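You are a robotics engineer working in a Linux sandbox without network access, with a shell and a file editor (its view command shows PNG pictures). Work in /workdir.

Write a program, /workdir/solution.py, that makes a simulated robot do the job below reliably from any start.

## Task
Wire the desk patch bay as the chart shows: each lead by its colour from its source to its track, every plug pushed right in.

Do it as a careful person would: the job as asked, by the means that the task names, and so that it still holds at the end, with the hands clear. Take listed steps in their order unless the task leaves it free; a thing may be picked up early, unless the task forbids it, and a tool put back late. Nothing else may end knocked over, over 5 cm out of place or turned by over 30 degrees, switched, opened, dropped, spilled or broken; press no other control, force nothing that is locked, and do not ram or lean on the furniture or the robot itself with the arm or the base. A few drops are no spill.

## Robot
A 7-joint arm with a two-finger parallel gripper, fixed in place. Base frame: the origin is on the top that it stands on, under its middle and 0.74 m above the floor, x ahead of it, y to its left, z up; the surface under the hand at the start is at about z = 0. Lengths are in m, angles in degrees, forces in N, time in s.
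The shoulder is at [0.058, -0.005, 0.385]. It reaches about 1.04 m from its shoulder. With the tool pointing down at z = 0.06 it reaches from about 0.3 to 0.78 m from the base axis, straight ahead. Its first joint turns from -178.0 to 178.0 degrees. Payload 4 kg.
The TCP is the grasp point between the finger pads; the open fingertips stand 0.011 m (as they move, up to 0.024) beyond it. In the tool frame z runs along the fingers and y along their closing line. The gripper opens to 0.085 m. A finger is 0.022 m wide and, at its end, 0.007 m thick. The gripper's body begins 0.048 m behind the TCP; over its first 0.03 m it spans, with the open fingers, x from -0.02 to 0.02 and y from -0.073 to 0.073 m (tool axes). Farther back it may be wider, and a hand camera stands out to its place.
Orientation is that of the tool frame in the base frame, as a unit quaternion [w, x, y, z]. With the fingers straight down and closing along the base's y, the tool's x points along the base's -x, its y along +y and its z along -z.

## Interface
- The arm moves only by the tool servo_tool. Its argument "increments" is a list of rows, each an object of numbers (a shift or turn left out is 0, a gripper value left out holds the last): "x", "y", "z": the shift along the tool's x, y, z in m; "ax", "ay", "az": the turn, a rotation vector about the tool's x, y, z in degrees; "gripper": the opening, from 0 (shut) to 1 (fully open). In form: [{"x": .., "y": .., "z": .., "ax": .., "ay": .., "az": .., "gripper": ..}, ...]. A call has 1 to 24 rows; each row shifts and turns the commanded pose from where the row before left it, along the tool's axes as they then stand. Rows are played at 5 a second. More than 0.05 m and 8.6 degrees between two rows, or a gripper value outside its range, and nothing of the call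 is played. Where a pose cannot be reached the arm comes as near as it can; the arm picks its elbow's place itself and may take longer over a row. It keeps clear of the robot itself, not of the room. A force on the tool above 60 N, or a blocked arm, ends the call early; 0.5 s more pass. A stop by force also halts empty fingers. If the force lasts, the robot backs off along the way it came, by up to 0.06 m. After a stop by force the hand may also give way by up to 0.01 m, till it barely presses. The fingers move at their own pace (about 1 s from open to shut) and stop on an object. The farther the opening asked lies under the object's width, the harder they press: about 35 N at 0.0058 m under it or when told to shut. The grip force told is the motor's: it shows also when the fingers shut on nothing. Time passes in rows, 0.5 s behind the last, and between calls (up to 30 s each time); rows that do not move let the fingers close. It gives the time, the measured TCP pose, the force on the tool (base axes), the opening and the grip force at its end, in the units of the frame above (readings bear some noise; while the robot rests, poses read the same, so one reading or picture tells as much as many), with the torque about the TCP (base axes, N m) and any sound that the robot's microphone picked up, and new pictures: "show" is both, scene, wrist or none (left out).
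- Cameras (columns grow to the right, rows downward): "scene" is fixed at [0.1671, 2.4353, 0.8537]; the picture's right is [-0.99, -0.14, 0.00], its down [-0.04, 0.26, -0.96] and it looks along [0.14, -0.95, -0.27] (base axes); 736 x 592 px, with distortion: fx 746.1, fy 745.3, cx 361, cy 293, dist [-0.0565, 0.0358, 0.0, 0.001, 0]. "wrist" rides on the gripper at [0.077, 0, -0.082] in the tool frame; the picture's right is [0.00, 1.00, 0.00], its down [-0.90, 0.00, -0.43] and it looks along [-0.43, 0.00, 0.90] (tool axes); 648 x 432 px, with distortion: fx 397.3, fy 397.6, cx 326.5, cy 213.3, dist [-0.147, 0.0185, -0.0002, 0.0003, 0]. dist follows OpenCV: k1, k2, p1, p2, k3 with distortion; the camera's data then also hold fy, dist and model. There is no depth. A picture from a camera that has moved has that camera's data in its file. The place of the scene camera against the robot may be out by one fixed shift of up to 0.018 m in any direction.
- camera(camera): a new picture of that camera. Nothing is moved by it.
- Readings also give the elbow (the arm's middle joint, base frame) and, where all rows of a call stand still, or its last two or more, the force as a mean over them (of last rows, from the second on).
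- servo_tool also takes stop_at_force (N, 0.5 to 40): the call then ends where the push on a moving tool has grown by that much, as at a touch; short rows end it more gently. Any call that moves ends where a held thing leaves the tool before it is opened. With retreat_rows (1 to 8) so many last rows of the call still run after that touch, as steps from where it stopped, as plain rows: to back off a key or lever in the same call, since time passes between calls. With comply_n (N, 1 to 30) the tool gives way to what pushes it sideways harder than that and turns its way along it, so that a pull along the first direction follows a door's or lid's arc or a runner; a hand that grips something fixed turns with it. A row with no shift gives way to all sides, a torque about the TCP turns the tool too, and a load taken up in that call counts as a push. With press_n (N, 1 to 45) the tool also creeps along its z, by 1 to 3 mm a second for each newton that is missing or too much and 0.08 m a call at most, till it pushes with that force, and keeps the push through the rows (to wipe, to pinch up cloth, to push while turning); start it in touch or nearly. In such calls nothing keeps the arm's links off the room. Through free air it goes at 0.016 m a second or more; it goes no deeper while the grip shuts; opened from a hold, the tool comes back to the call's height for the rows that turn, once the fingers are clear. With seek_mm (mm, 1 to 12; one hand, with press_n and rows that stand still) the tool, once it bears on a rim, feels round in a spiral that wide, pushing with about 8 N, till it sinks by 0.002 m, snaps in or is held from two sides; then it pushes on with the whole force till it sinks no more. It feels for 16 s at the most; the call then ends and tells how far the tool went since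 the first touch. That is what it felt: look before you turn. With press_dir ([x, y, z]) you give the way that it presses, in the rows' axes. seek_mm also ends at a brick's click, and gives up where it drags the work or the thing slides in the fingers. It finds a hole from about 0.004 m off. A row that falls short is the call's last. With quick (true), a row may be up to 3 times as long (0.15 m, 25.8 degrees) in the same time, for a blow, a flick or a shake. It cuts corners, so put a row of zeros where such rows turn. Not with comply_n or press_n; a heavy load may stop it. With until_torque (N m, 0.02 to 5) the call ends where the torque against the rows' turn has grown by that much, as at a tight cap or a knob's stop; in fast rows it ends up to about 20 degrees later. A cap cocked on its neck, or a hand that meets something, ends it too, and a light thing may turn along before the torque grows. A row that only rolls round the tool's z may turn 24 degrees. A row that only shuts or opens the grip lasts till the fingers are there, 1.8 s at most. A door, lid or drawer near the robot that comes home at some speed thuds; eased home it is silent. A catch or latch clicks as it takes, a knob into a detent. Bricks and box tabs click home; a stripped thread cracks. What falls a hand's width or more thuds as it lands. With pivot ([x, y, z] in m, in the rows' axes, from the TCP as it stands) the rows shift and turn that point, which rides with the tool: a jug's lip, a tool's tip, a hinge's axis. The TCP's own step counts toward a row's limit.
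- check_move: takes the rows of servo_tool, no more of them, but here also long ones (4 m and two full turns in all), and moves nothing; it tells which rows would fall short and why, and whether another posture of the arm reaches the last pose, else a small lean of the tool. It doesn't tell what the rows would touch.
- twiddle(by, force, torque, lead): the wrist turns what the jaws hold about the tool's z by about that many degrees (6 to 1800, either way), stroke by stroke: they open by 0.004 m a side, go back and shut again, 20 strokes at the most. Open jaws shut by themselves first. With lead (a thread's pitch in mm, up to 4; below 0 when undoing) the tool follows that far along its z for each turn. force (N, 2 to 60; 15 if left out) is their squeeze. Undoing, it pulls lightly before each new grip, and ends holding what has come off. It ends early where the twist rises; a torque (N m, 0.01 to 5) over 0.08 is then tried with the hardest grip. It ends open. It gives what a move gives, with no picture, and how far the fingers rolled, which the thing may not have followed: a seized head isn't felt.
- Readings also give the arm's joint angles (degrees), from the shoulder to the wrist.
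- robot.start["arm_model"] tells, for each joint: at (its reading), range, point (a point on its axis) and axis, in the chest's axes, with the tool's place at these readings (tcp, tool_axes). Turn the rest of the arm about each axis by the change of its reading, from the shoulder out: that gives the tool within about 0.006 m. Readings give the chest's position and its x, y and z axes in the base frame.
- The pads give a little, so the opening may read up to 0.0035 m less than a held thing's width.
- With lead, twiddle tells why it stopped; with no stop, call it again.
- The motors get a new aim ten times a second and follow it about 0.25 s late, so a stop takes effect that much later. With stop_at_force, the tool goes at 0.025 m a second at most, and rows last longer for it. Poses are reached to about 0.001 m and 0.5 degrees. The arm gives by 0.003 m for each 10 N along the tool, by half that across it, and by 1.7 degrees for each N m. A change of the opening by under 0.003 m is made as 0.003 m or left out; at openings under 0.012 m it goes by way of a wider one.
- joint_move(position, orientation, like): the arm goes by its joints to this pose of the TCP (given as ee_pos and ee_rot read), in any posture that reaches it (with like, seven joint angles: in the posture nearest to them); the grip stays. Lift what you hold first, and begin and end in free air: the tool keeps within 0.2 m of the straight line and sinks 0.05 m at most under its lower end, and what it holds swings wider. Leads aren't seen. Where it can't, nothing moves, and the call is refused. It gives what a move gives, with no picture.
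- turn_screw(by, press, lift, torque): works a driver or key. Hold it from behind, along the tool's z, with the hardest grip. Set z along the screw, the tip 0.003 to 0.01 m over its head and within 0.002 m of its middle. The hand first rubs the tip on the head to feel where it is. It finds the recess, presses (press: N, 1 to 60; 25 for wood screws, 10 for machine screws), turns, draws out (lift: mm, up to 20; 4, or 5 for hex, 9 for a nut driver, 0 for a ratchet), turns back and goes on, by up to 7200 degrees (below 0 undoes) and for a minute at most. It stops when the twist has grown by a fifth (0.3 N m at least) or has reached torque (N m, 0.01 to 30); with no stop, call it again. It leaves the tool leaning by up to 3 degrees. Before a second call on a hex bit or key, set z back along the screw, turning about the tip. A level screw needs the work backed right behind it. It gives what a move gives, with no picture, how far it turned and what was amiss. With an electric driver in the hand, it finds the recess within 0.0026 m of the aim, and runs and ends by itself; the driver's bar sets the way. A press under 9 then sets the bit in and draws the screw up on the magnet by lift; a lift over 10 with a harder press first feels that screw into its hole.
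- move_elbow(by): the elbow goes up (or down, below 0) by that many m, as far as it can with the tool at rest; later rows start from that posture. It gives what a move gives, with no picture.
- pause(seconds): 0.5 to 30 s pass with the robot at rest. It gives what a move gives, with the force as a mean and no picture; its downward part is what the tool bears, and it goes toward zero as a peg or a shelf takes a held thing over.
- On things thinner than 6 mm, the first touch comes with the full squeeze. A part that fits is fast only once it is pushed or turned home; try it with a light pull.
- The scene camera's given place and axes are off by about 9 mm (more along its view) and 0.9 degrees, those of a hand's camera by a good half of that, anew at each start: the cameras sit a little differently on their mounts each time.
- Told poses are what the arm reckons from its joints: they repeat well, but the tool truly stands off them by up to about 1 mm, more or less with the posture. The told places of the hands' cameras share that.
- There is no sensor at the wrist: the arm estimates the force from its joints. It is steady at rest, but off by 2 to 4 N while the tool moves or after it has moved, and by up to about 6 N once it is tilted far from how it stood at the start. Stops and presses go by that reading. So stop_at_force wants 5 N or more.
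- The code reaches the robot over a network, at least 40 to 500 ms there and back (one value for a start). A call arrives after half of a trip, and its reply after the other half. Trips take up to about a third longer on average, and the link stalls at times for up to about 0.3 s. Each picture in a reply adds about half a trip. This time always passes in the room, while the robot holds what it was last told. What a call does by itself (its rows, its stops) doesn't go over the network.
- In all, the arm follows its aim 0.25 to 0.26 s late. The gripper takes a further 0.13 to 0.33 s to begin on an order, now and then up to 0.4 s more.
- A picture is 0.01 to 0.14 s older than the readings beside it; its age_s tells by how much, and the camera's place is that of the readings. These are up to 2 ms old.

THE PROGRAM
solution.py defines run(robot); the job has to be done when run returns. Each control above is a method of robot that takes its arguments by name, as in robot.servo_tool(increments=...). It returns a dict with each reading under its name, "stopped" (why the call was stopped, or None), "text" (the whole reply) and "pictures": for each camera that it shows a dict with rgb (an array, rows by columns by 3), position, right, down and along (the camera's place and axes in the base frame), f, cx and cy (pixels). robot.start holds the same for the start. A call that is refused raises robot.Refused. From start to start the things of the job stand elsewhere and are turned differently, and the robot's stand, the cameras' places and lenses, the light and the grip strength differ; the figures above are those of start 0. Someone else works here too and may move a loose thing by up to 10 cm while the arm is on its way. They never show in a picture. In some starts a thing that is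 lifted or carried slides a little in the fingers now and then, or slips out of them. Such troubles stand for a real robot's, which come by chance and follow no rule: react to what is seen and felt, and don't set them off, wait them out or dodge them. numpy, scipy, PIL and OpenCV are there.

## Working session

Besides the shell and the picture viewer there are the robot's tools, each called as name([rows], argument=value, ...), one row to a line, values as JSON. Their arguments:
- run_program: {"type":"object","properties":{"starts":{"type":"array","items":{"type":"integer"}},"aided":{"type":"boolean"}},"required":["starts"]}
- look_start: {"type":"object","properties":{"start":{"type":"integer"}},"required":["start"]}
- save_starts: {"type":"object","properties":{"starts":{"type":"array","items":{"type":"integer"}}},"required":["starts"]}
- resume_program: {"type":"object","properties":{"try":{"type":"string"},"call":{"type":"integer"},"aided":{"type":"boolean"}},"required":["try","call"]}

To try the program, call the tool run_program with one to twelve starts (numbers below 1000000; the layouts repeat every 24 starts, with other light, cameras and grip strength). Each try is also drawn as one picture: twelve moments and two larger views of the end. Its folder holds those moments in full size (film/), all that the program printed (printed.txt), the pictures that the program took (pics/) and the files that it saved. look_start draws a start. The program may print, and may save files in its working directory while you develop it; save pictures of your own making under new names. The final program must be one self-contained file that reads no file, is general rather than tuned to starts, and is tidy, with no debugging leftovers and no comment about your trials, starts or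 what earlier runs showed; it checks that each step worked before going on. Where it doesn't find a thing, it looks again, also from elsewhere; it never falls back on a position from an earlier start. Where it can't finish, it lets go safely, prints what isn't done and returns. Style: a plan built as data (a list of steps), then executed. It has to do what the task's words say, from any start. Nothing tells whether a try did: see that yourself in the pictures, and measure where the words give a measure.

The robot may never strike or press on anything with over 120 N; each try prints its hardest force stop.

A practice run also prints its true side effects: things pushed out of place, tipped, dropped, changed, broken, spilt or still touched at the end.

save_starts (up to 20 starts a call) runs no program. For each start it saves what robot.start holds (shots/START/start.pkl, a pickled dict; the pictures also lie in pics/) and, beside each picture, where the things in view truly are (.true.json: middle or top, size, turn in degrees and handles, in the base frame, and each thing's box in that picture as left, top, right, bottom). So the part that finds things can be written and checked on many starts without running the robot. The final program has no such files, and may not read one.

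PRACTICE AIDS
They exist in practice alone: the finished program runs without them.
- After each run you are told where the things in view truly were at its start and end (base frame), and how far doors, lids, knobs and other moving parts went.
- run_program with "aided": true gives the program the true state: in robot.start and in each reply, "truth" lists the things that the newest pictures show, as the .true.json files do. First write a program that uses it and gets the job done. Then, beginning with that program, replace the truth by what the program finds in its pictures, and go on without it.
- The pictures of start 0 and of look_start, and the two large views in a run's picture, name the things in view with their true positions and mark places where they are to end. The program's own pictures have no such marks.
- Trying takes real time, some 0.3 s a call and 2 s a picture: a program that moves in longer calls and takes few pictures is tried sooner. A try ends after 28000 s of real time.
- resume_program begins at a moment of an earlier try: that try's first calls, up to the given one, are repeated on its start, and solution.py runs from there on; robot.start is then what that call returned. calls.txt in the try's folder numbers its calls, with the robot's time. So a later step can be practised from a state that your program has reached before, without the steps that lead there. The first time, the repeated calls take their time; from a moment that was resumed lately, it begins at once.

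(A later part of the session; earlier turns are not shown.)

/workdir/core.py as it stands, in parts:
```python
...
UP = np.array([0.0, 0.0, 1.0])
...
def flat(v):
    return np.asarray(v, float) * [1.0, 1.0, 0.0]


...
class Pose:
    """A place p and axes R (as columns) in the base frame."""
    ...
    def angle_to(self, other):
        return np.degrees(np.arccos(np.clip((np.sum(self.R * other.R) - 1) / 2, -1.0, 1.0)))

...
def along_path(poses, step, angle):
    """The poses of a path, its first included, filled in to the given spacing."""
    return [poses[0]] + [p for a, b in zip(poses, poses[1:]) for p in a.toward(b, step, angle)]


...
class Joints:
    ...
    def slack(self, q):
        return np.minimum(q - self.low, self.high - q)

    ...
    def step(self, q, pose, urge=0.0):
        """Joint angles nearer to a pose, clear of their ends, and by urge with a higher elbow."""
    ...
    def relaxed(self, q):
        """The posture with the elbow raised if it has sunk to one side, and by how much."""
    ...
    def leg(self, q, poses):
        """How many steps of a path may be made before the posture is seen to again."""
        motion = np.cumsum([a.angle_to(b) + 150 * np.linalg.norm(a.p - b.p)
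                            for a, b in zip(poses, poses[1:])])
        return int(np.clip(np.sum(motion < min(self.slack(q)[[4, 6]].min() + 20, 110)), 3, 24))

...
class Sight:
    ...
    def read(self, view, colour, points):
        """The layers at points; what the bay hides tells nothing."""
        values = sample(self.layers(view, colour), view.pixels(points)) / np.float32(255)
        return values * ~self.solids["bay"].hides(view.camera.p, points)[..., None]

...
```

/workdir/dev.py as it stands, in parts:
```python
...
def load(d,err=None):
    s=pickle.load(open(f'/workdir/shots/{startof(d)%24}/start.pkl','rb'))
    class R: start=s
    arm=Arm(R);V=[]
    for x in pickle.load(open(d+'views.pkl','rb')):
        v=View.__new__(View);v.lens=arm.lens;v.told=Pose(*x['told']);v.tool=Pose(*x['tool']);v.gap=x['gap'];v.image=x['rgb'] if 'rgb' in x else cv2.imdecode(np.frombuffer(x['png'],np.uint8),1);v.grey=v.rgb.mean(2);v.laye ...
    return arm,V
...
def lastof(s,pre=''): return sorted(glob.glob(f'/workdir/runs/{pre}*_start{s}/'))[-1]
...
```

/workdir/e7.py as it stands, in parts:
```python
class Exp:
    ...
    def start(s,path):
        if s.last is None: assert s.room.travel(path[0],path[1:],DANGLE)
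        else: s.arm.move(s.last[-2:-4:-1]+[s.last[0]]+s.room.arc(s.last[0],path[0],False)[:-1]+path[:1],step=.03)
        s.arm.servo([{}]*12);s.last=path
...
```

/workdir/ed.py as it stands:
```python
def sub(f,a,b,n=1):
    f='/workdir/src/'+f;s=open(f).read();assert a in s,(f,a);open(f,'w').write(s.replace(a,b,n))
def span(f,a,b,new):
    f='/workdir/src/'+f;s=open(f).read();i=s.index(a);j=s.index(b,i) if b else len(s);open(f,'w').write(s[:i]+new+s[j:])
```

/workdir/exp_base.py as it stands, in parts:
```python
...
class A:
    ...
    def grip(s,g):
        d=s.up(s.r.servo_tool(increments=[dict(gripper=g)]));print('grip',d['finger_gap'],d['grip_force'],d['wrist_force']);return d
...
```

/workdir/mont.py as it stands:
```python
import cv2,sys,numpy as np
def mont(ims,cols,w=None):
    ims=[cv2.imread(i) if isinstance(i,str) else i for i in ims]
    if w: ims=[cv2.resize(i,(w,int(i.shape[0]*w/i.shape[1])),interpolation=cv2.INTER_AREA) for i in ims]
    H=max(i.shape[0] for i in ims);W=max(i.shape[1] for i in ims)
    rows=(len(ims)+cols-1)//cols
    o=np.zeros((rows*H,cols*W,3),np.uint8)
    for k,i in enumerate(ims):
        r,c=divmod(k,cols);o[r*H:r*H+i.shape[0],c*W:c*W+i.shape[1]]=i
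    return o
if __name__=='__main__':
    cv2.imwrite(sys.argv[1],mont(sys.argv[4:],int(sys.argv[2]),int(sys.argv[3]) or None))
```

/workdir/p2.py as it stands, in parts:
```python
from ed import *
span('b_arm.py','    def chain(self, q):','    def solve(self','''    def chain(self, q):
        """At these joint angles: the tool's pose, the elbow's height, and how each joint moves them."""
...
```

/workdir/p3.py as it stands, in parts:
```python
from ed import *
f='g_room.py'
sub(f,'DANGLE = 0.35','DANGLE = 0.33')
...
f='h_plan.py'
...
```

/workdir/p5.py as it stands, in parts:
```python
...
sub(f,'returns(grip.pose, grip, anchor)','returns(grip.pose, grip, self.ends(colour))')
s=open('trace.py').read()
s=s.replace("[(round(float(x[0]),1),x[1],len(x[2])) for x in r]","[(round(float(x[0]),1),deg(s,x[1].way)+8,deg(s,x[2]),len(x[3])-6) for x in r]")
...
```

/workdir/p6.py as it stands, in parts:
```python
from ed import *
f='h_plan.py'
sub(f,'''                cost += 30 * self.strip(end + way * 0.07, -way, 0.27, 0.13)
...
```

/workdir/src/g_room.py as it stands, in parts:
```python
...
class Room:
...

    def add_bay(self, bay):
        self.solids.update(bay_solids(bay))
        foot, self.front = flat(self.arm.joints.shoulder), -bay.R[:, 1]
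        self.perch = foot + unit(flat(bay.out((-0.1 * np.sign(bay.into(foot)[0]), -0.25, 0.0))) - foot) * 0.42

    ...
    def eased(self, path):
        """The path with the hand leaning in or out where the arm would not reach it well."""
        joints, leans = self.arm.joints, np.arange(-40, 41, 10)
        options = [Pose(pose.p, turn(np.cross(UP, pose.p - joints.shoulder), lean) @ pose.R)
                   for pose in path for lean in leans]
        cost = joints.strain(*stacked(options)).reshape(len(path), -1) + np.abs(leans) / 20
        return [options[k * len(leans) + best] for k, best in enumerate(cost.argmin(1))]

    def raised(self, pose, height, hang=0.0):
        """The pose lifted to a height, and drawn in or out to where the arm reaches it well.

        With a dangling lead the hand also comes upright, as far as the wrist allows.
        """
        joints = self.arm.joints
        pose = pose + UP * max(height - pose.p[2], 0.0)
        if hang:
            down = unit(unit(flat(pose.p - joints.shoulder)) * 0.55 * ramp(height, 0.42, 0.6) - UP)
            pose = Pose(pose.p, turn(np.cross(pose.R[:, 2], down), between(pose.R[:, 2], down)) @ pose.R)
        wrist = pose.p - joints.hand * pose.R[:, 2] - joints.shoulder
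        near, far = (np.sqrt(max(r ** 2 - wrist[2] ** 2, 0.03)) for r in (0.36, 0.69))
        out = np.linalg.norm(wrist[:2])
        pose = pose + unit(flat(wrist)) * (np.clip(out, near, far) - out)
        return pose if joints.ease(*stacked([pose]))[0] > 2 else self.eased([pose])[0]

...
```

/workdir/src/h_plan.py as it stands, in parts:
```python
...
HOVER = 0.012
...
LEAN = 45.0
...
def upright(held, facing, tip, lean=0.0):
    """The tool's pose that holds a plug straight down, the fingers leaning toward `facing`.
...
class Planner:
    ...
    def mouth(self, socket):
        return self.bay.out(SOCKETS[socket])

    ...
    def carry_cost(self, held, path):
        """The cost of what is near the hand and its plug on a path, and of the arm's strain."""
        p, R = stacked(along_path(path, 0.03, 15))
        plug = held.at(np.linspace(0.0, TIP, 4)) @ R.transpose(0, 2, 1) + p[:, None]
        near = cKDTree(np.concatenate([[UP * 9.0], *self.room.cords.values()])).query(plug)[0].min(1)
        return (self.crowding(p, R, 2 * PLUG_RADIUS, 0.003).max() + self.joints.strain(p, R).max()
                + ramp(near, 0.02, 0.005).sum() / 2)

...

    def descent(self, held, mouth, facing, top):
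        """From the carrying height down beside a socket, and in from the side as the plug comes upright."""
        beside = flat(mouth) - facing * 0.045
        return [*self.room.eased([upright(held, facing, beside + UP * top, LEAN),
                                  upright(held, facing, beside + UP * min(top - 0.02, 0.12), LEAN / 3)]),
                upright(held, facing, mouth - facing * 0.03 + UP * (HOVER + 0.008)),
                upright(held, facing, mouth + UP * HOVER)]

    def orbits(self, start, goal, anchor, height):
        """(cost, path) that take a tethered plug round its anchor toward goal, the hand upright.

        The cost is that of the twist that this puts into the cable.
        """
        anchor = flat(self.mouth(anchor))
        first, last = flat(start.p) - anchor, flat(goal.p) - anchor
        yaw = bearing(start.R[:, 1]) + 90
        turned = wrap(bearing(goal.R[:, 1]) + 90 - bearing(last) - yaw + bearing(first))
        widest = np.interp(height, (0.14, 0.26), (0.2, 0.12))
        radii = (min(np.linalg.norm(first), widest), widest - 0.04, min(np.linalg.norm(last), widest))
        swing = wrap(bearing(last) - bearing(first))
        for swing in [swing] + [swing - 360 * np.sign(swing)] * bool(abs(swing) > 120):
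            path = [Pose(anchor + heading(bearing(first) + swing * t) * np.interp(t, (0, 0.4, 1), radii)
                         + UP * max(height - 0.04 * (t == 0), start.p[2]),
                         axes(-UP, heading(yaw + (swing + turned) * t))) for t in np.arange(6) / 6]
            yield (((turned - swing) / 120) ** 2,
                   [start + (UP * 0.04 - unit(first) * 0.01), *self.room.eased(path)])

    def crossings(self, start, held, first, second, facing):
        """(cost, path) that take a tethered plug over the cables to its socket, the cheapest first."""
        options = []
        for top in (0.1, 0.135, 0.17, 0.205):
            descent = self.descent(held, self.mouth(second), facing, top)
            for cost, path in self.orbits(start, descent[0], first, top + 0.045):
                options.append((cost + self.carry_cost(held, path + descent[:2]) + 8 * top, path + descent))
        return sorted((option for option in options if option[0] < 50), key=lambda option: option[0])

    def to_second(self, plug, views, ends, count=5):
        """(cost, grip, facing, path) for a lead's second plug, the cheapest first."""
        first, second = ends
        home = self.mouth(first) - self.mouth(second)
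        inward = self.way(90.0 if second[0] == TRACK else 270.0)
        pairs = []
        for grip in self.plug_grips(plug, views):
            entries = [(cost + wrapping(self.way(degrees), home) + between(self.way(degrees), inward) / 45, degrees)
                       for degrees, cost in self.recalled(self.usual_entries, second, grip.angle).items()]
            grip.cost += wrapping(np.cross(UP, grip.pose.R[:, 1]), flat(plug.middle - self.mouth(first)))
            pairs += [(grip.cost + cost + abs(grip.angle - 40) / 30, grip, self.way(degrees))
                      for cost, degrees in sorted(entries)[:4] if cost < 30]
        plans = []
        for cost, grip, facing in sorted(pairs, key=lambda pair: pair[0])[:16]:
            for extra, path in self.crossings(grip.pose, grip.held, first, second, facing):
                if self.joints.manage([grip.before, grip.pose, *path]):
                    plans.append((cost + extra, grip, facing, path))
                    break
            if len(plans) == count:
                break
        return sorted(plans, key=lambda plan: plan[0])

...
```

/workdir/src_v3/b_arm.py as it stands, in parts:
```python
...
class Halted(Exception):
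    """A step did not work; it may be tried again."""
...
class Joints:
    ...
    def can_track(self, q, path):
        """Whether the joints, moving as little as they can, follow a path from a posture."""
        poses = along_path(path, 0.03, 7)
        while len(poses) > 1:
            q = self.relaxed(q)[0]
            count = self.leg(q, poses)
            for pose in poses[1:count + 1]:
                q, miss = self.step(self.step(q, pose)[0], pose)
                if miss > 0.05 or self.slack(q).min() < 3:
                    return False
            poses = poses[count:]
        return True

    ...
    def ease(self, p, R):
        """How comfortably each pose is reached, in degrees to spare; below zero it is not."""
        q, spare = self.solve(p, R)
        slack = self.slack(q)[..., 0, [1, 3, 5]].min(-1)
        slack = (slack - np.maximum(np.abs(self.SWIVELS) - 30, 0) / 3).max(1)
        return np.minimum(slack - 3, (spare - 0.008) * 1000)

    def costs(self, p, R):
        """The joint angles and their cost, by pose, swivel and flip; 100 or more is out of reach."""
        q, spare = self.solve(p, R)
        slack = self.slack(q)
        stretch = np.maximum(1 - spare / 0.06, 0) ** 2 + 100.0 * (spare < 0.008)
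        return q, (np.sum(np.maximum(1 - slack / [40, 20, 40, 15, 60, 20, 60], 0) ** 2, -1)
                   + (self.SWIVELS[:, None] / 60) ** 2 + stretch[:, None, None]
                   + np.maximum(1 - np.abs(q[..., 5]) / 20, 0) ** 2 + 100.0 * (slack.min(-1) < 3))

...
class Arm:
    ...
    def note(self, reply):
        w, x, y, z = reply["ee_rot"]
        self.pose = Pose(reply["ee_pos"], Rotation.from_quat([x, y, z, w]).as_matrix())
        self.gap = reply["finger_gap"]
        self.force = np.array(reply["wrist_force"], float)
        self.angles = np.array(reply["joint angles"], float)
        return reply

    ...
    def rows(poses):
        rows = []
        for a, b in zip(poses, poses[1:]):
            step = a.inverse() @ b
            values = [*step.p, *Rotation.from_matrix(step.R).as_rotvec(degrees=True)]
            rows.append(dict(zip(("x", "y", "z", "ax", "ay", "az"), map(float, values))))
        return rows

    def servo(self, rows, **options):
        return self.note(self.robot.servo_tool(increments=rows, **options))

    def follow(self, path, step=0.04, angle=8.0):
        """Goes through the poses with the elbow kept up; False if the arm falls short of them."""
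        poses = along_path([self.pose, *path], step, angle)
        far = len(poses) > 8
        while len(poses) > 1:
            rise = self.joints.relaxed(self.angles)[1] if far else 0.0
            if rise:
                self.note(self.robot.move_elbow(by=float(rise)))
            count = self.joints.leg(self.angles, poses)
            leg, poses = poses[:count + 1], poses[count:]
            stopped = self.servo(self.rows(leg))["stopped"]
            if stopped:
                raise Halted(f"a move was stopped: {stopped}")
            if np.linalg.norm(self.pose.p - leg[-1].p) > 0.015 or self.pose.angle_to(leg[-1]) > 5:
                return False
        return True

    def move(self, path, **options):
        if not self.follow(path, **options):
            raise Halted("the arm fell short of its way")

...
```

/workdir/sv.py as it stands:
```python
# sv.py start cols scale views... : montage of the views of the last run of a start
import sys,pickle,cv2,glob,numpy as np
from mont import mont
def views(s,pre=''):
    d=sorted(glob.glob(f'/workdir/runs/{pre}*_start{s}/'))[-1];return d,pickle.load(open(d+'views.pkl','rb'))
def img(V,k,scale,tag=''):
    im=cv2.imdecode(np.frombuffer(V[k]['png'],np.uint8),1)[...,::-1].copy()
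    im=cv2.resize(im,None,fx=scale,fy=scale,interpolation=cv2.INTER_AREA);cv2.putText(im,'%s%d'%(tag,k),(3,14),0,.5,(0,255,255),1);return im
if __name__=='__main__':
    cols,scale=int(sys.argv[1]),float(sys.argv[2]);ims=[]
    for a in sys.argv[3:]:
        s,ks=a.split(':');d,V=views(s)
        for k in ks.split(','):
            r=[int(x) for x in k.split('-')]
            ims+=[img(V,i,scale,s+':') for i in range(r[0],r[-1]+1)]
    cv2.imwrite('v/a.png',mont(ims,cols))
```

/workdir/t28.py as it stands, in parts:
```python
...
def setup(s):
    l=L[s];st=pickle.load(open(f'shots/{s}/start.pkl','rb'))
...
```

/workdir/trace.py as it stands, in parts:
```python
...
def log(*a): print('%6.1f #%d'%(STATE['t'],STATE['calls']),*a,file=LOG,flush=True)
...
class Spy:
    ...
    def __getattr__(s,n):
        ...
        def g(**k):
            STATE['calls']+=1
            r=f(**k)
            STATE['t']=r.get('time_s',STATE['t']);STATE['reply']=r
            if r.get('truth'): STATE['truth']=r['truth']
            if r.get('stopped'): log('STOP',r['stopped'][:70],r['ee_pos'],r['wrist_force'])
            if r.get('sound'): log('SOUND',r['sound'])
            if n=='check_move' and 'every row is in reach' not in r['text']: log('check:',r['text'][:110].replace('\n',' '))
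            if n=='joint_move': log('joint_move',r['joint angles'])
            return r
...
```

```bash
cd /workdir && for s in 7 2; do grep -A12 'in hand' runs/030_start$s/log.txt | head -12 | cut -c1-200; tail -4 runs/030_start$s/calls.txt | cut -c1-200; done; for s in 0 1 8; do grep -B6 'no way to the' runs/029_start$s/log.txt | cut -c1-170|head -7; done
```

```text
 116.8 #75 in hand Plug([-0.003   0.001   0.0253] [0.77 0.02 0.64] 3.46) 0.0135 err [ 0.1  1.  -0.4] tilt 89/90
 130.4 #83 travel failed Pose([0.285 0.451 0.379] z[-0.01 -0.09 -1.  ])
 130.4 #83 )
         ~~~~^^^^^^^^^^^^
  File "solution.py", line 2119, in _run
    E.start(path)
    ~~~~~~~^^^^^^
  File "solution.py", line 2103, in start
    if s.last is None: assert s.room.travel(path[0],path[1:],DANGLE)
                              ~~~~~~~~~~~~~^^^^^^^^^^^^^^^^^^^^^^^^^
AssertionError

79 124.3 s servo_tool
80 125.6 s move_elbow
81 127.8 s servo_tool
82 130.4 s servo_tool
  90.8 #62 in hand Plug([-0.004  -0.0004  0.0251] [ 0.76 -0.01  0.65] 3.99) 0.0127 err [ 0.4 -0.9 -0.6] tilt 89/90
 106.1 #72 travel failed Pose([ 0.317 -0.339  0.379] z[-0.01  0.07 -1.  ])
 106.1 #72 )
         ~~~~^^^^^^^^^^^^
  File "solution.py", line 2119, in _run
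    E.start(path)
    ~~~~~~~^^^^^^
  File "solution.py", line 2103, in start
    if s.last is None: assert s.room.travel(path[0],path[1:],DANGLE)
                              ~~~~~~~~~~~~~^^^^^^^^^^^^^^^^^^^^^^^^^
AssertionError

68 100.9 s servo_tool
69 101.8 s move_elbow
70 104.9 s servo_tool
71 106.1 s servo_tool
2218.7 #1321 view 254 [ 0.2  -0.15  0.2 ]
2218.7 #1321 in hand Plug([-0.0039 -0.0007  0.025 ] [ 0.63 -0.01  0.77] 4.39) 0.0127 err [-0.7 -0.   0.3] tilt 90/90
2218.7 #1321 to first None [(4.5, 265, 265, 0), (4.9, 265, 265, 1), (5.1, 275, 275, 0)] 0.6s
2235.6 #1328 travel failed Pose([0.322 0.111 0.38 ] z[ 0.06  0.08 -0.99])
2238.2 #1331 travel failed Pose([0.322 0.111 0.38 ] z[ 0.06  0.08 -0.99])
2240.8 #1334 travel failed Pose([0.273 0.1   0.38 ] z[ 0.05  0.09 -0.99])
2240.8 #1334 ! first_end there is no way to the white lead's first socket
1752.1 #1028 checked Plug([ 0.3251 -0.0898  0.0091] [-0.13 -0.98 -0.14] 0.50) err [ 0.6 -0.5  0.4] tilt 82/90
1754.5 #1030 view 206 [ 0.32 -0.07  0.15]
1754.5 #1030 checked Plug([ 0.3229 -0.089   0.0083] [-0.33 -0.94 -0.1 ] 0.58) err [-0.  -1.3  0.1] tilt 84/90
1760.8 #1035 view 207 [ 0.33 -0.06  0.19]
1760.8 #1035 in hand Plug([-0.0114  0.0006  0.016 ] [ 0.66 -0.01  0.75] 4.22) 0.0128 err [0.3 1.1 0.1] tilt 90/90
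1760.8 #1035 to first None [] 0.6s
1760.8 #1035 ! first_end there is no way to the yellow lead's first socket
 588.2 #374 fell short [ -97.9  -59.5  -44.1   98.1  -44.2  117.8 -175.1]
 589.0 #375 fell short [ -98.   -59.7  -44.3   98.   -44.5  117.8 -175.3]
 589.0 #376 travel failed Pose([0.297 0.228 0.38 ] z[-0.   -0.05 -1.  ])
 590.4 #377 fell short [ -97.6  -59.5  -43.9   97.6  -44.2  117.8 -175.1]
 591.2 #378 fell short [ -97.7  -59.5  -44.    97.5  -44.4  117.8 -175.2]
 591.2 #379 travel failed Pose([0.297 0.228 0.38 ] z[-0.   -0.05 -1.  ])
 591.2 #379 ! first_end there is no way to the blue lead's first socket
```

```bash
cd /workdir && python3 - <<'EOF'
s=open('trace.py').read()
s=s.replace("            r=f(**k)\n","            try: r=f(**k)\n            except s.Refused as e: log('REFUSED',n,str(e)[:300]);raise\n")
open('trace.py','w').write(s)
EOF
cat > t31.py <<'EOF'
from t30 import *
for s in (0,1,2,4,5,8):
    d=lastof(s,sys.argv[1]);arm=setup(s)[1];J=arm.joints;T=pickle.load(open(d+'tracks.pkl','rb'));errs=[]
    for n,(q,path,q1,ok) in enumerate(T):
        path=[Pose(*p) for p in path];poses=along_path(path,.03,7)
        if len(poses)<9: continue
        q0=q.copy();least=99
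        while len(poses)>1:
            q=J.relaxed(q)[0];k=J.leg(q,poses)
            for pose in poses[1:k+1]: q,miss=J.step(J.step(q,pose)[0],pose);least=min(least,J.slack(q).min())
            poses=poses[k:]
        if not ok: print(s,n,'short',q0.round(),'->',q1.round(),'model',q.round(),round(least))
        else: errs.append(np.abs(q-q1).max())
    print(s,len(errs),np.percentile(errs,[50,90,97,100]).round())
EOF
python3 t31.py 029
```

```text
0 90 short [-20.  53.  -8.  86.   4.  42.  90.] -> [-46.  91.  14.   4. -53. 116. -55.] model [-43.  88.  13.  19. -52. 109. -49.] 2
0 98 short [-12.  93.   2.  23.   2. 115. 135.] -> [ -6.  57.   6.  64.   2.  87. 116.] model [  2.  51.  10.  71.   3.  77. 106.] 8
0 116 short [-126.  -30.  -98.   98.  -38.   77.   79.] -> [-175.  -79.  -89.   95.  -75.  110.   26.] model [-208.  -68. -129.   81.  -65.   95.  -11.] -34
0 392 short [-144.  -41.  -52.  106.  -20.  103. -160.] -> [-142.  -52.  -58.   94.  -34.  118. -175.] model [-139.  -46.  -78.   80.  -40.  116. -204.] -29
0 240 [  1.  13.  28. 113.]
1 217 [ 1. 10. 20. 44.]
2 183 [  1.  13.  25. 149.]
4 84 short [ 55.  69.  29.  73.  17.  48. -43.] -> [ -3.  90. -11.   2. -19. 115. -53.] model [ -5.  86. -22.  18. -11. 105. -52.] 3
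4 181 short [  5.  55. -14. 132.  40. -31.  21.] -> [  6.  49.   2.  84. -12.  52. -47.] model [-12.  72.  -9.  51. -19.  91. -38.] 16
4 182 short [  6.  49.   2.  84. -12.  52. -47.] -> [  8.  31. -13.  97.   9.  53.  -3.] model [-27.  79. -45. 118.  29.  29. 103.] 22
4 158 [ 1.  8. 15. 62.]
5 176 [ 1. 12. 22. 50.]
8 106 short [-103.  -20.  -28.  112.  -11.   82. -142.] -> [ -98.  -60.  -44.   99.  -45.  118. -175.] model [ -87.  -49.  -59.   94.  -41.  105. -196.] -21
8 178 [  1.  11.  27. 133.]
```

```bash
cd /workdir && cat > p7.py <<'EOF'
from ed import *
f='b_arm.py'
sub(f,'''                if miss > 0.05 or self.slack(q).min() < 3:
                    return False''','''                if miss > 0.04 or self.slack(q).min() < 3 or q[3] < 19:
                    return False''')
sub(f,'''        return np.minimum(slack - 3, (spare - 0.008) * 1000)
''','''        return np.min([slack - 3, (spare - 0.012) * 1000, self.forward(q) - 6], 0)

    def forward(self, q):
        """By pose: how far the upper arm leans toward the hand. Past upright the shoulder winds up."""
        return q[:, len(self.SWIVELS) // 2, 0, 1]
''')
sub(f,'''        stretch = np.maximum(1 - spare / 0.06, 0) ** 2 + 100.0 * (spare < 0.008)
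''','''        stretch = (np.maximum(1 - spare / 0.06, 0) ** 2 + np.maximum(1.5 - self.forward(q) / 12, 0) ** 2
                   + 100.0 * ((spare < 0.012) | (self.forward(q) < 3)))
''')
span(f,'''        far = len(poses) > 8''','''    def move(self''','''        far, misses = len(poses) > 8, 0
        while len(poses) > 1 and misses < 3:
            rise = self.joints.relaxed(self.angles)[1] if far else 0.0
            if rise:
                self.note(self.robot.move_elbow(by=float(rise)))
            count = self.joints.leg(self.angles, poses)
            leg = poses[:count + 1]
            stopped = self.servo(self.rows(leg))["stopped"]
            if stopped:
                raise Halted(f"a move was stopped: {stopped}")
            apart = [np.linalg.norm(self.pose.p - pose.p) / 0.015 + self.pose.angle_to(pose) / 5 for pose in leg]
            if apart[-1] < 1.5:
                poses = poses[count:]
            else:
                misses += 1
                poses = along_path([self.pose, *poses[min(np.argmin(apart) + 1, len(poses) - 1):]], step, angle)
        return misses < 3

''')
f='g_room.py'
sub(f,'''        near, far = (np.sqrt(max(r ** 2 - wrist[2] ** 2, 0.03)) for r in (0.36, 0.69))
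''','''        near, far = (np.sqrt(max(r ** 2 - wrist[2] ** 2, 0.03)) for r in (0.36, 0.69))
        near = max(near, 0.1 + np.sqrt(max(joints.lower ** 2 - (joints.upper - wrist[2]) ** 2, 0.0)))
''')
f='h_plan.py'
span(f,'    def descent','    def orbits','''    def descent(self, held, mouth, facing, top, aside):
        """From the carrying height down beside a socket, and in from the side as the plug comes upright."""
        beside = mouth - facing * aside
        return [*self.room.eased([upright(held, facing, flat(beside) + UP * top, LEAN),
                                  upright(held, facing, flat(beside) + UP * min(top - 0.02, 0.12), LEAN / 3)]),
                upright(held, facing, beside + UP * (HOVER + 0.008), aside * 200),
                upright(held, facing, mouth + UP * HOVER)]

''')
sub(f,'''        for top in (0.1, 0.135, 0.17, 0.205):
            descent = self.descent(held, self.mouth(second), facing, top)
            for cost, path in self.orbits(start, descent[0], first, top + 0.045):
                options.append((cost + self.carry_cost(held, path + descent[:2]) + 8 * top, path + descent))
''','''        for top, aside in itertools.product((0.1, 0.135, 0.17, 0.205), (0.04, 0.01)):
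            descent = self.descent(held, self.mouth(second), facing, top, aside)
            for cost, path in self.orbits(start, descent[0], first, top + 0.045):
                cost += self.carry_cost(held, path + descent[:3]) + 8 * top - 20 * aside
                options.append((cost, path + descent))
''')
sub(f,'for extra, path in self.crossings(grip.pose, grip.held, first, second, facing):','for extra, path in self.crossings(grip.pose, grip.held, first, second, facing)[:4]:')
f='g_room.py'
sub(f,'* 0.42\n\n    def add_bay','* 0.46\n\n    def add_bay')
sub(f,'- foot) * 0.42','- foot) * 0.46')
EOF
python3 p7.py && ./build.sh trace.py e7.py && export OMP_NUM_THREADS=1 OPENBLAS_NUM_THREADS=1; (timeout 570 python3 t28.py 1 10 > v/o1.txt 2>&1 & timeout 570 python3 t28.py 8 17 > v/o2.txt 2>&1; wait); cat v/o1.txt v/o2.txt
```

```text
== 1
 white fetchC g3.1 a135->(0.01 -0.17) ok | 1st  1.1 d255 f245 v0 | 2nd  0.9 a50 f85 z0.15 4s
orange direct g0.9 a40 ok | 1st  15.3 d245 f235 v0 | 2nd  15.0 a30 f55 z0.18 24s
 green direct g1.2 a35 ok | 1st  1.6 d255 f255 v0 | 2nd  1.6 a50 f85 z0.18 31s
  blue fetchC g3.2 a135->(0.01 -0.17) ok | 1st  3.5 d245 f235 v0 | 2nd  3.1 a40 f265 z0.25 37s
   red direct g0.8 a40 ok | 1st  2.0 d255 f255 v0 | 2nd  1.6 a50 f85 z0.18 43s
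yellow fetch g0.0 a120->(0.23 -0.12) ok | 1st  5.5 d235 f195 v0 | 2nd  3.0 a35 f265 z0.25 58s
== 10
 white fetch g0.4 a120->(-0.12 -0.30) ok | 1st  1.0 d255 f255 v0 | 2nd  0.9 a50 f85 z0.15 5s
orange direct g1.0 a50 ok | 1st  4.3 d245 f235 v1 | 2nd  2.6 a35 f265 z0.22 10s
 green direct g0.8 a40 SWING | 1st  2.1 d255 f255 v0 | 2nd  1.6 a50 f85 z0.18 15s
  blue fetchC g2.0 a120->(0.02 -0.16) ok | 1st  3.0 d245 f235 v0 | 2nd  2.4 a45 f265 z0.25 25s
   red direct g0.8 a40 ok | 1st  2.1 d265 f265 v0 | 2nd  1.7 a50 f85 z0.18 31s
yellow fetch g0.0 a75->(-0.12 -0.23) ok | 1st  6.1 d245 f205 v0 | 2nd  2.6 a40 f265 z0.25 44s
== 8
yellow direct g1.3 a50 ok | 1st  1.3 d255 f245 v0 | 2nd  0.9 a50 f85 z0.15 3s
   red fetch g0.0 a75->(-0.20 -0.23) ok | 1st  3.1 d255 f235 v0 | 2nd  1.7 a40 f265 z0.22 16s
  blue direct g0.9 a40 SWING | 1st  2.0 d255 f255 v0 | 2nd  1.6 a50 f85 z0.18 22s
 green fetchC g2.8 a135->(-0.09 -0.20) ok | 1st  3.2 d245 f235 v0 | 2nd  2.4 a45 f265 z0.25 36s
orange direct g0.8 a45 ok | 1st  2.2 d265 f265 v0 | 2nd  1.8 a50 f85 z0.18 40s
 white direct g0.8 a40 ok | 1st  5.9 d235 f195 v0 | 2nd  2.8 a40 f265 z0.25 54s
== 17
yellow fetch g0.7 a135->(-0.12 -0.30) SWING | 1st  1.1 d255 f255 v0 | 2nd  0.9 a50 f85 z0.15 6s
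   red fetch g0.0 a120->(-0.12 -0.30) ok | 1st  2.6 d255 f235 v0 | 2nd  1.6 a40 f265 z0.22 17s
  blue fetchC g1.6 a90->(-0.06 -0.22) ok | 1st  1.9 d255 f255 v0 | 2nd  1.6 a50 f85 z0.18 23s
 green fetchC g2.0 a60->(-0.05 -0.20) ok | 1st  3.1 d255 f235 v0 | 2nd  2.4 a45 f275 z0.25 36s
orange fetch g0.6 a75->(-0.20 -0.23) ok | 1st  2.3 d255 f255 v0 | 2nd  1.7 a50 f85 z0.18 41s
 white direct g0.8 a45 ok | 1st  6.2 d245 f205 v0 | 2nd  2.9 a40 f265 z0.25 56s
```

run_program(starts=[7,5], aided=true)

```text
start 7: the program ran to its end; ended at 634 s after 255 calls; force stops 0; side effects: none; picture: runs/031_start7/film.png
truly, at the start (base frame, m): red patch lead middle [0.625, 0.416, 0.003]; red plug middle [0.57, 0.52, 0.006], turned -141.0 degrees; red plug middle [0.535, 0.492, 0.006], turned -141.0 degrees; yellow patch lead middle [0.299, 0.085, 0.003]; yellow plug middle [0.22, 0.174, 0.006], turned -125.0 degrees; green patch lead middle [0.801, 0.389, 0.003]; green plug middle [0.754, 0.498, 0.006], turned -145.0 degrees; green plug middle [0.717, 0.472, 0.006], turned -145.0 degrees; white plug middle [0.277, -0.004, 0.007], turned -141.0 degrees; orange patch lead middle [0.645, 0.317, 0.003]; orange plug middle [0.581, 0.406, 0.006], turned -146.0 degrees; orange plug middle [0.544, 0.381, 0.006], turned -146.0 degrees
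truly, at the end (base frame, m): red patch lead middle [0.625, 0.416, 0.003]; red plug middle [0.57, 0.52, 0.006], turned -141.0 degrees; red plug middle [0.535, 0.492, 0.006], turned -141.0 degrees; yellow patch lead middle [0.338, 0.32, 0.022]; yellow plug middle [0.267, 0.4, 0.007], turned 9.0 degrees; yellow plug middle [0.244, 0.375, 0.006], turned 63.0 degrees; green patch lead middle [0.801, 0.389, 0.003]; green plug middle [0.754, 0.498, 0.006], turned -145.0 degrees; green plug middle [0.717, 0.472, 0.006], turned -145.0 degrees; blue patch lead middle [0.357, 0.312, 0.017]; blue plug middle [0.303, 0.401, 0.007], turned 7.0 degrees; blue plug middle [0.254, 0.351, 0.009], turned 80.0 degrees; white patch lead middle [0.369, 0.34, 0.024]; white plug middle [0.282, 0.408, 0.01], turned -70.0 degrees; white plug middle [0.258, 0.363, 0.02], turned -105.0 degrees; orange patch lead middle [0.645, 0.317, 0.003]

start 5: the program ran to its end; ended at 619 s after 258 calls; force stops 0; side effects: none; picture: runs/031_start5/film.png
truly, at the start (base frame, m): red patch lead middle [0.822, 0.286, 0.005]; red plug middle [0.775, 0.397, 0.007], turned -147.0 degrees; red plug middle [0.726, 0.356, 0.006], turned -138.0 degrees; yellow patch lead middle [0.322, -0.034, 0.003]; yellow plug middle [0.314, 0.084, 0.006], turned -165.0 degrees; yellow plug middle [0.27, 0.072, 0.006], turned -165.0 degrees; green patch lead middle [0.788, 0.384, 0.003]; green plug middle [0.711, 0.474, 0.006], turned -128.0 degrees; green plug middle [0.683, 0.439, 0.006], turned -129.0 degrees; blue patch lead middle [0.325, -0.198, 0.003]; white patch lead middle [0.464, -0.183, 0.003]; white plug middle [0.365, -0.118, 0.006], turned -112.0 degrees; white plug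 middle [0.348, -0.16, 0.006], turned -112.0 degrees; orange patch lead middle [0.673, 0.267, 0.005]; orange plug middle [0.62, 0.318, 0.007], turned -170.0 degrees; orange plug middle [0.575, 0.317, 0.007], turned -167.0 degrees
truly, at the end (base frame, m): red patch lead middle [0.822, 0.286, 0.005]; red plug middle [0.775, 0.397, 0.007], turned -147.0 degrees; red plug middle [0.726, 0.356, 0.006], turned -138.0 degrees; yellow patch lead middle [0.377, 0.259, 0.019]; yellow plug middle [0.34, 0.357, 0.007], turned -11.0 degrees; yellow plug middle [0.292, 0.332, 0.006], turned 54.0 degrees; green patch lead middle [0.788, 0.384, 0.003]; green plug middle [0.711, 0.474, 0.006], turned -128.0 degrees; green plug middle [0.683, 0.439, 0.006], turned -129.0 degrees; blue patch lead middle [0.467, 0.296, 0.006]; blue plug middle [0.38, 0.375, 0.01], turned -116.0 degrees; blue plug middle [0.347, 0.313, 0.006], turned -112.0 degrees; white patch lead middle [0.411, 0.289, 0.027]; white plug middle [0.351, 0.377, 0.012], turned -56.0 degrees; white plug middle [0.321, 0.358, 0.022], turned -132.0 degrees; orange patch lead middle [0.673, 0.267, 0.005]
```

```bash
cd /workdir && for s in 7 5; do grep ' R \|REFUS' runs/031_start$s/log.txt | sed 's/.*#[0-9]* R //' > v/r$s.txt; done; paste -d'|' <(awk '{printf "%-62s\n",$0}' v/r7.txt) v/r5.txt | cut -c1-130
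```

```text
blue hang r258 D288 z81 h4 t8 m[51, -225, 266]                |blue hang r256 D282 z76 h5 t8 m[39, -227, 262]
blue   step0 r246 D286 z36 h350 t10 m[51, -212, 213]          |blue   step0 r252 D285 z36 h350 t13 m[50, -215, 211]
blue   step1 r245 D288 z34 h318 t21 m[68, -201, 188]          |blue   step1 r251 D287 z34 h314 t23 m[67, -203, 185]
blue   step2 r377 D276 z9 h291 t66 m[61, -252, 101]           |blue   step2 r355 D276 z14 h281 t72 m[58, -238, 103]
blue   step3 r378 D276 z9 h274 t66 m[87, -250, 101]           |blue   step3 r356 D277 z13 h269 t72 m[88, -234, 101]
blue   step4 r378 D276 z9 h267 t65 m[87, -246, 107]           |blue   step4 r354 D276 z12 h259 t74 m[91, -229, 104]
blue   step5 r371 D275 z12 h272 t66 m[66, -221, 112]          |blue   step5 r340 D275 z13 h265 t72 m[74, -202, 108]
blue   step6 r242 D251 z18 h224 t63 m[26, -158, 126]          |blue   step6 r280 D268 z16 h258 t68 m[50, -155, 118]
blue   step7 r228 D247 z20 h234 t60 m[-3, -105, 135]          |blue   step7 r185 D223 z22 h196 t55 m[-22, -95, 139]
blue   step8 r225 D248 z14 h233 t72 m[9, -103, 107]           |blue   step8 r183 D224 z16 h194 t67 m[-10, -95, 113]
blue laid0 r225 D248 z14 h233 t72 m[9, -103, 107]             |blue laid0 r183 D224 z16 h194 t67 m[-10, -95, 113]
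blue laid1 r225 D246 z13 h231 t72 m[4, -103, 106]             |blue laid1 r225 D250 z10 h235 t78 m[15, -101, 95]
blue laid2 r222 D243 z13 h227 t72 m[3, -103, 105]             |blue laid2 r234 D253 z7 h241 t83 m[15, -101, 85]
blue laid3 r224 D241 z12 h226 t74 m[-1, -103, 101]            |blue laid3 r232 D252 z7 h239 t83 m[15, -101, 84]
blue   step0 r253 D285 z36 h350 t14 m[53, -213, 210]          |blue   step0 r250 D285 z35 h351 t18 m[49, -206, 204]
blue   step1 r252 D287 z33 h315 t26 m[70, -202, 183]          |blue   step1 r321 D280 z22 h315 t56 m[56, -222, 147]
blue   step2 r373 D275 z9 h284 t72 m[61, -250, 96]            |blue   step2 r351 D279 z8 h278 t82 m[56, -228, 88]
blue   step3 r375 D276 z9 h271 t72 m[88, -248, 96]            |blue   step3 r354 D280 z8 h268 t82 m[90, -223, 86]
blue   step4 r374 D275 z9 h266 t71 m[87, -242, 99]            |blue   step4 r354 D280 z8 h262 t82 m[95, -217, 87]
blue   step5 r373 D275 z10 h272 t68 m[65, -221, 106]          |blue   step5 r350 D279 z8 h269 t81 m[78, -199, 90]
blue   step6 r267 D258 z15 h240 t69 m[36, -161, 116]          |blue   step6 r298 D272 z10 h269 t78 m[52, -157, 98]
blue   step7 r200 D227 z20 h209 t61 m[-19, -99, 131]          |blue   step7 r237 D254 z13 h250 t74 m[10, -106, 110]
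blue   step8 r198 D228 z13 h205 t74 m[-8, -99, 102]           |blue   step8 r236 D254 z7 h242 t83 m[17, -104, 82]
blue laid4 r198 D228 z13 h205 t74 m[-8, -99, 102]             |blue laid4 r236 D254 z7 h242 t83 m[17, -104, 82]
blue later r198 D228 z13 h205 t74 m[-8, -99, 102]             |blue later r236 D254 z7 h242 t83 m[17, -104, 82]
yellow hang r282 D287 z90 h348 t8 m[60, -235, 270]            |yellow hang r259 D284 z83 h355 t6 m[49, -228, 268]
yellow hang+ r260 D284 z83 h353 t4 m[50, -228, 267]           |yellow hang+ r259 D284 z83 h355 t6 m[49, -228, 268]
yellow hang+ r260 D284 z83 h353 t4 m[50, -228, 267]           |yellow hang+ r259 D284 z83 h355 t6 m[49, -228, 268]
yellow hang+ r260 D284 z83 h353 t4 m[50, -228, 267]           |yellow hang+ r259 D284 z83 h355 t6 m[49, -228, 267]
yellow laid0 r128 D209 z28 h154 t41 m[-32, -82, 147]          |yellow laid0 r99 D250 z27 h73 t44 m[-65, -39, 147]
yellow laid1 r148 D214 z27 h164 t45 m[-32, -86, 143]          |yellow laid1 r46 D284 z20 h93 t60 m[-61, -48, 126]
yellow later r148 D214 z27 h164 t45 m[-32, -86, 143]          |yellow later r46 D284 z20 h93 t60 m[-61, -48, 126]
white hang r251 D284 z76 h5 t6 m[45, -223, 264]               |white hang r254 D284 z76 h4 t6 m[44, -226, 264]
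white laid0 r240 D283 z22 h150 t55 m[12, -115, 139]           |white laid0 r249 D280 z26 h146 t64 m[7, -116, 136]
white laid1 r238 D283 z23 h152 t55 m[11, -115, 140]           |white laid1 r266 D273 z22 h272 t79 m[35, -105, 99]
white later r238 D283 z23 h152 t55 m[11, -115, 140]           |white later r266 D273 z22 h272 t79 m[35, -105, 99]
```

```bash
cd /workdir && cat > fin.py <<'EOF'
# fin.py start... : the most top-down survey view after each step
from sv import *
import re
ims=[]
for s in sys.argv[2:]:
    d,V=views(s,sys.argv[1]);L=open(d+'log.txt').read().split('\n');grp=[];cur=None
    for l in L:
        if ' proud ' in l: cur=[]
        elif ' view ' in l and cur is not None:
            cur.append(int(l.split(' view ')[1].split()[0]))
            if len(cur)==4: grp.append(cur);cur=None
    for g in grp:
        k=min(g,key=lambda k:V[k]['told'][1][2,2]);ims.append(img(V,k,.6,s+':')[:200])
cv2.imwrite('v/a.png',mont(ims,4))
EOF
python3 fin.py 029 4 5
```

```text
(no output)
```

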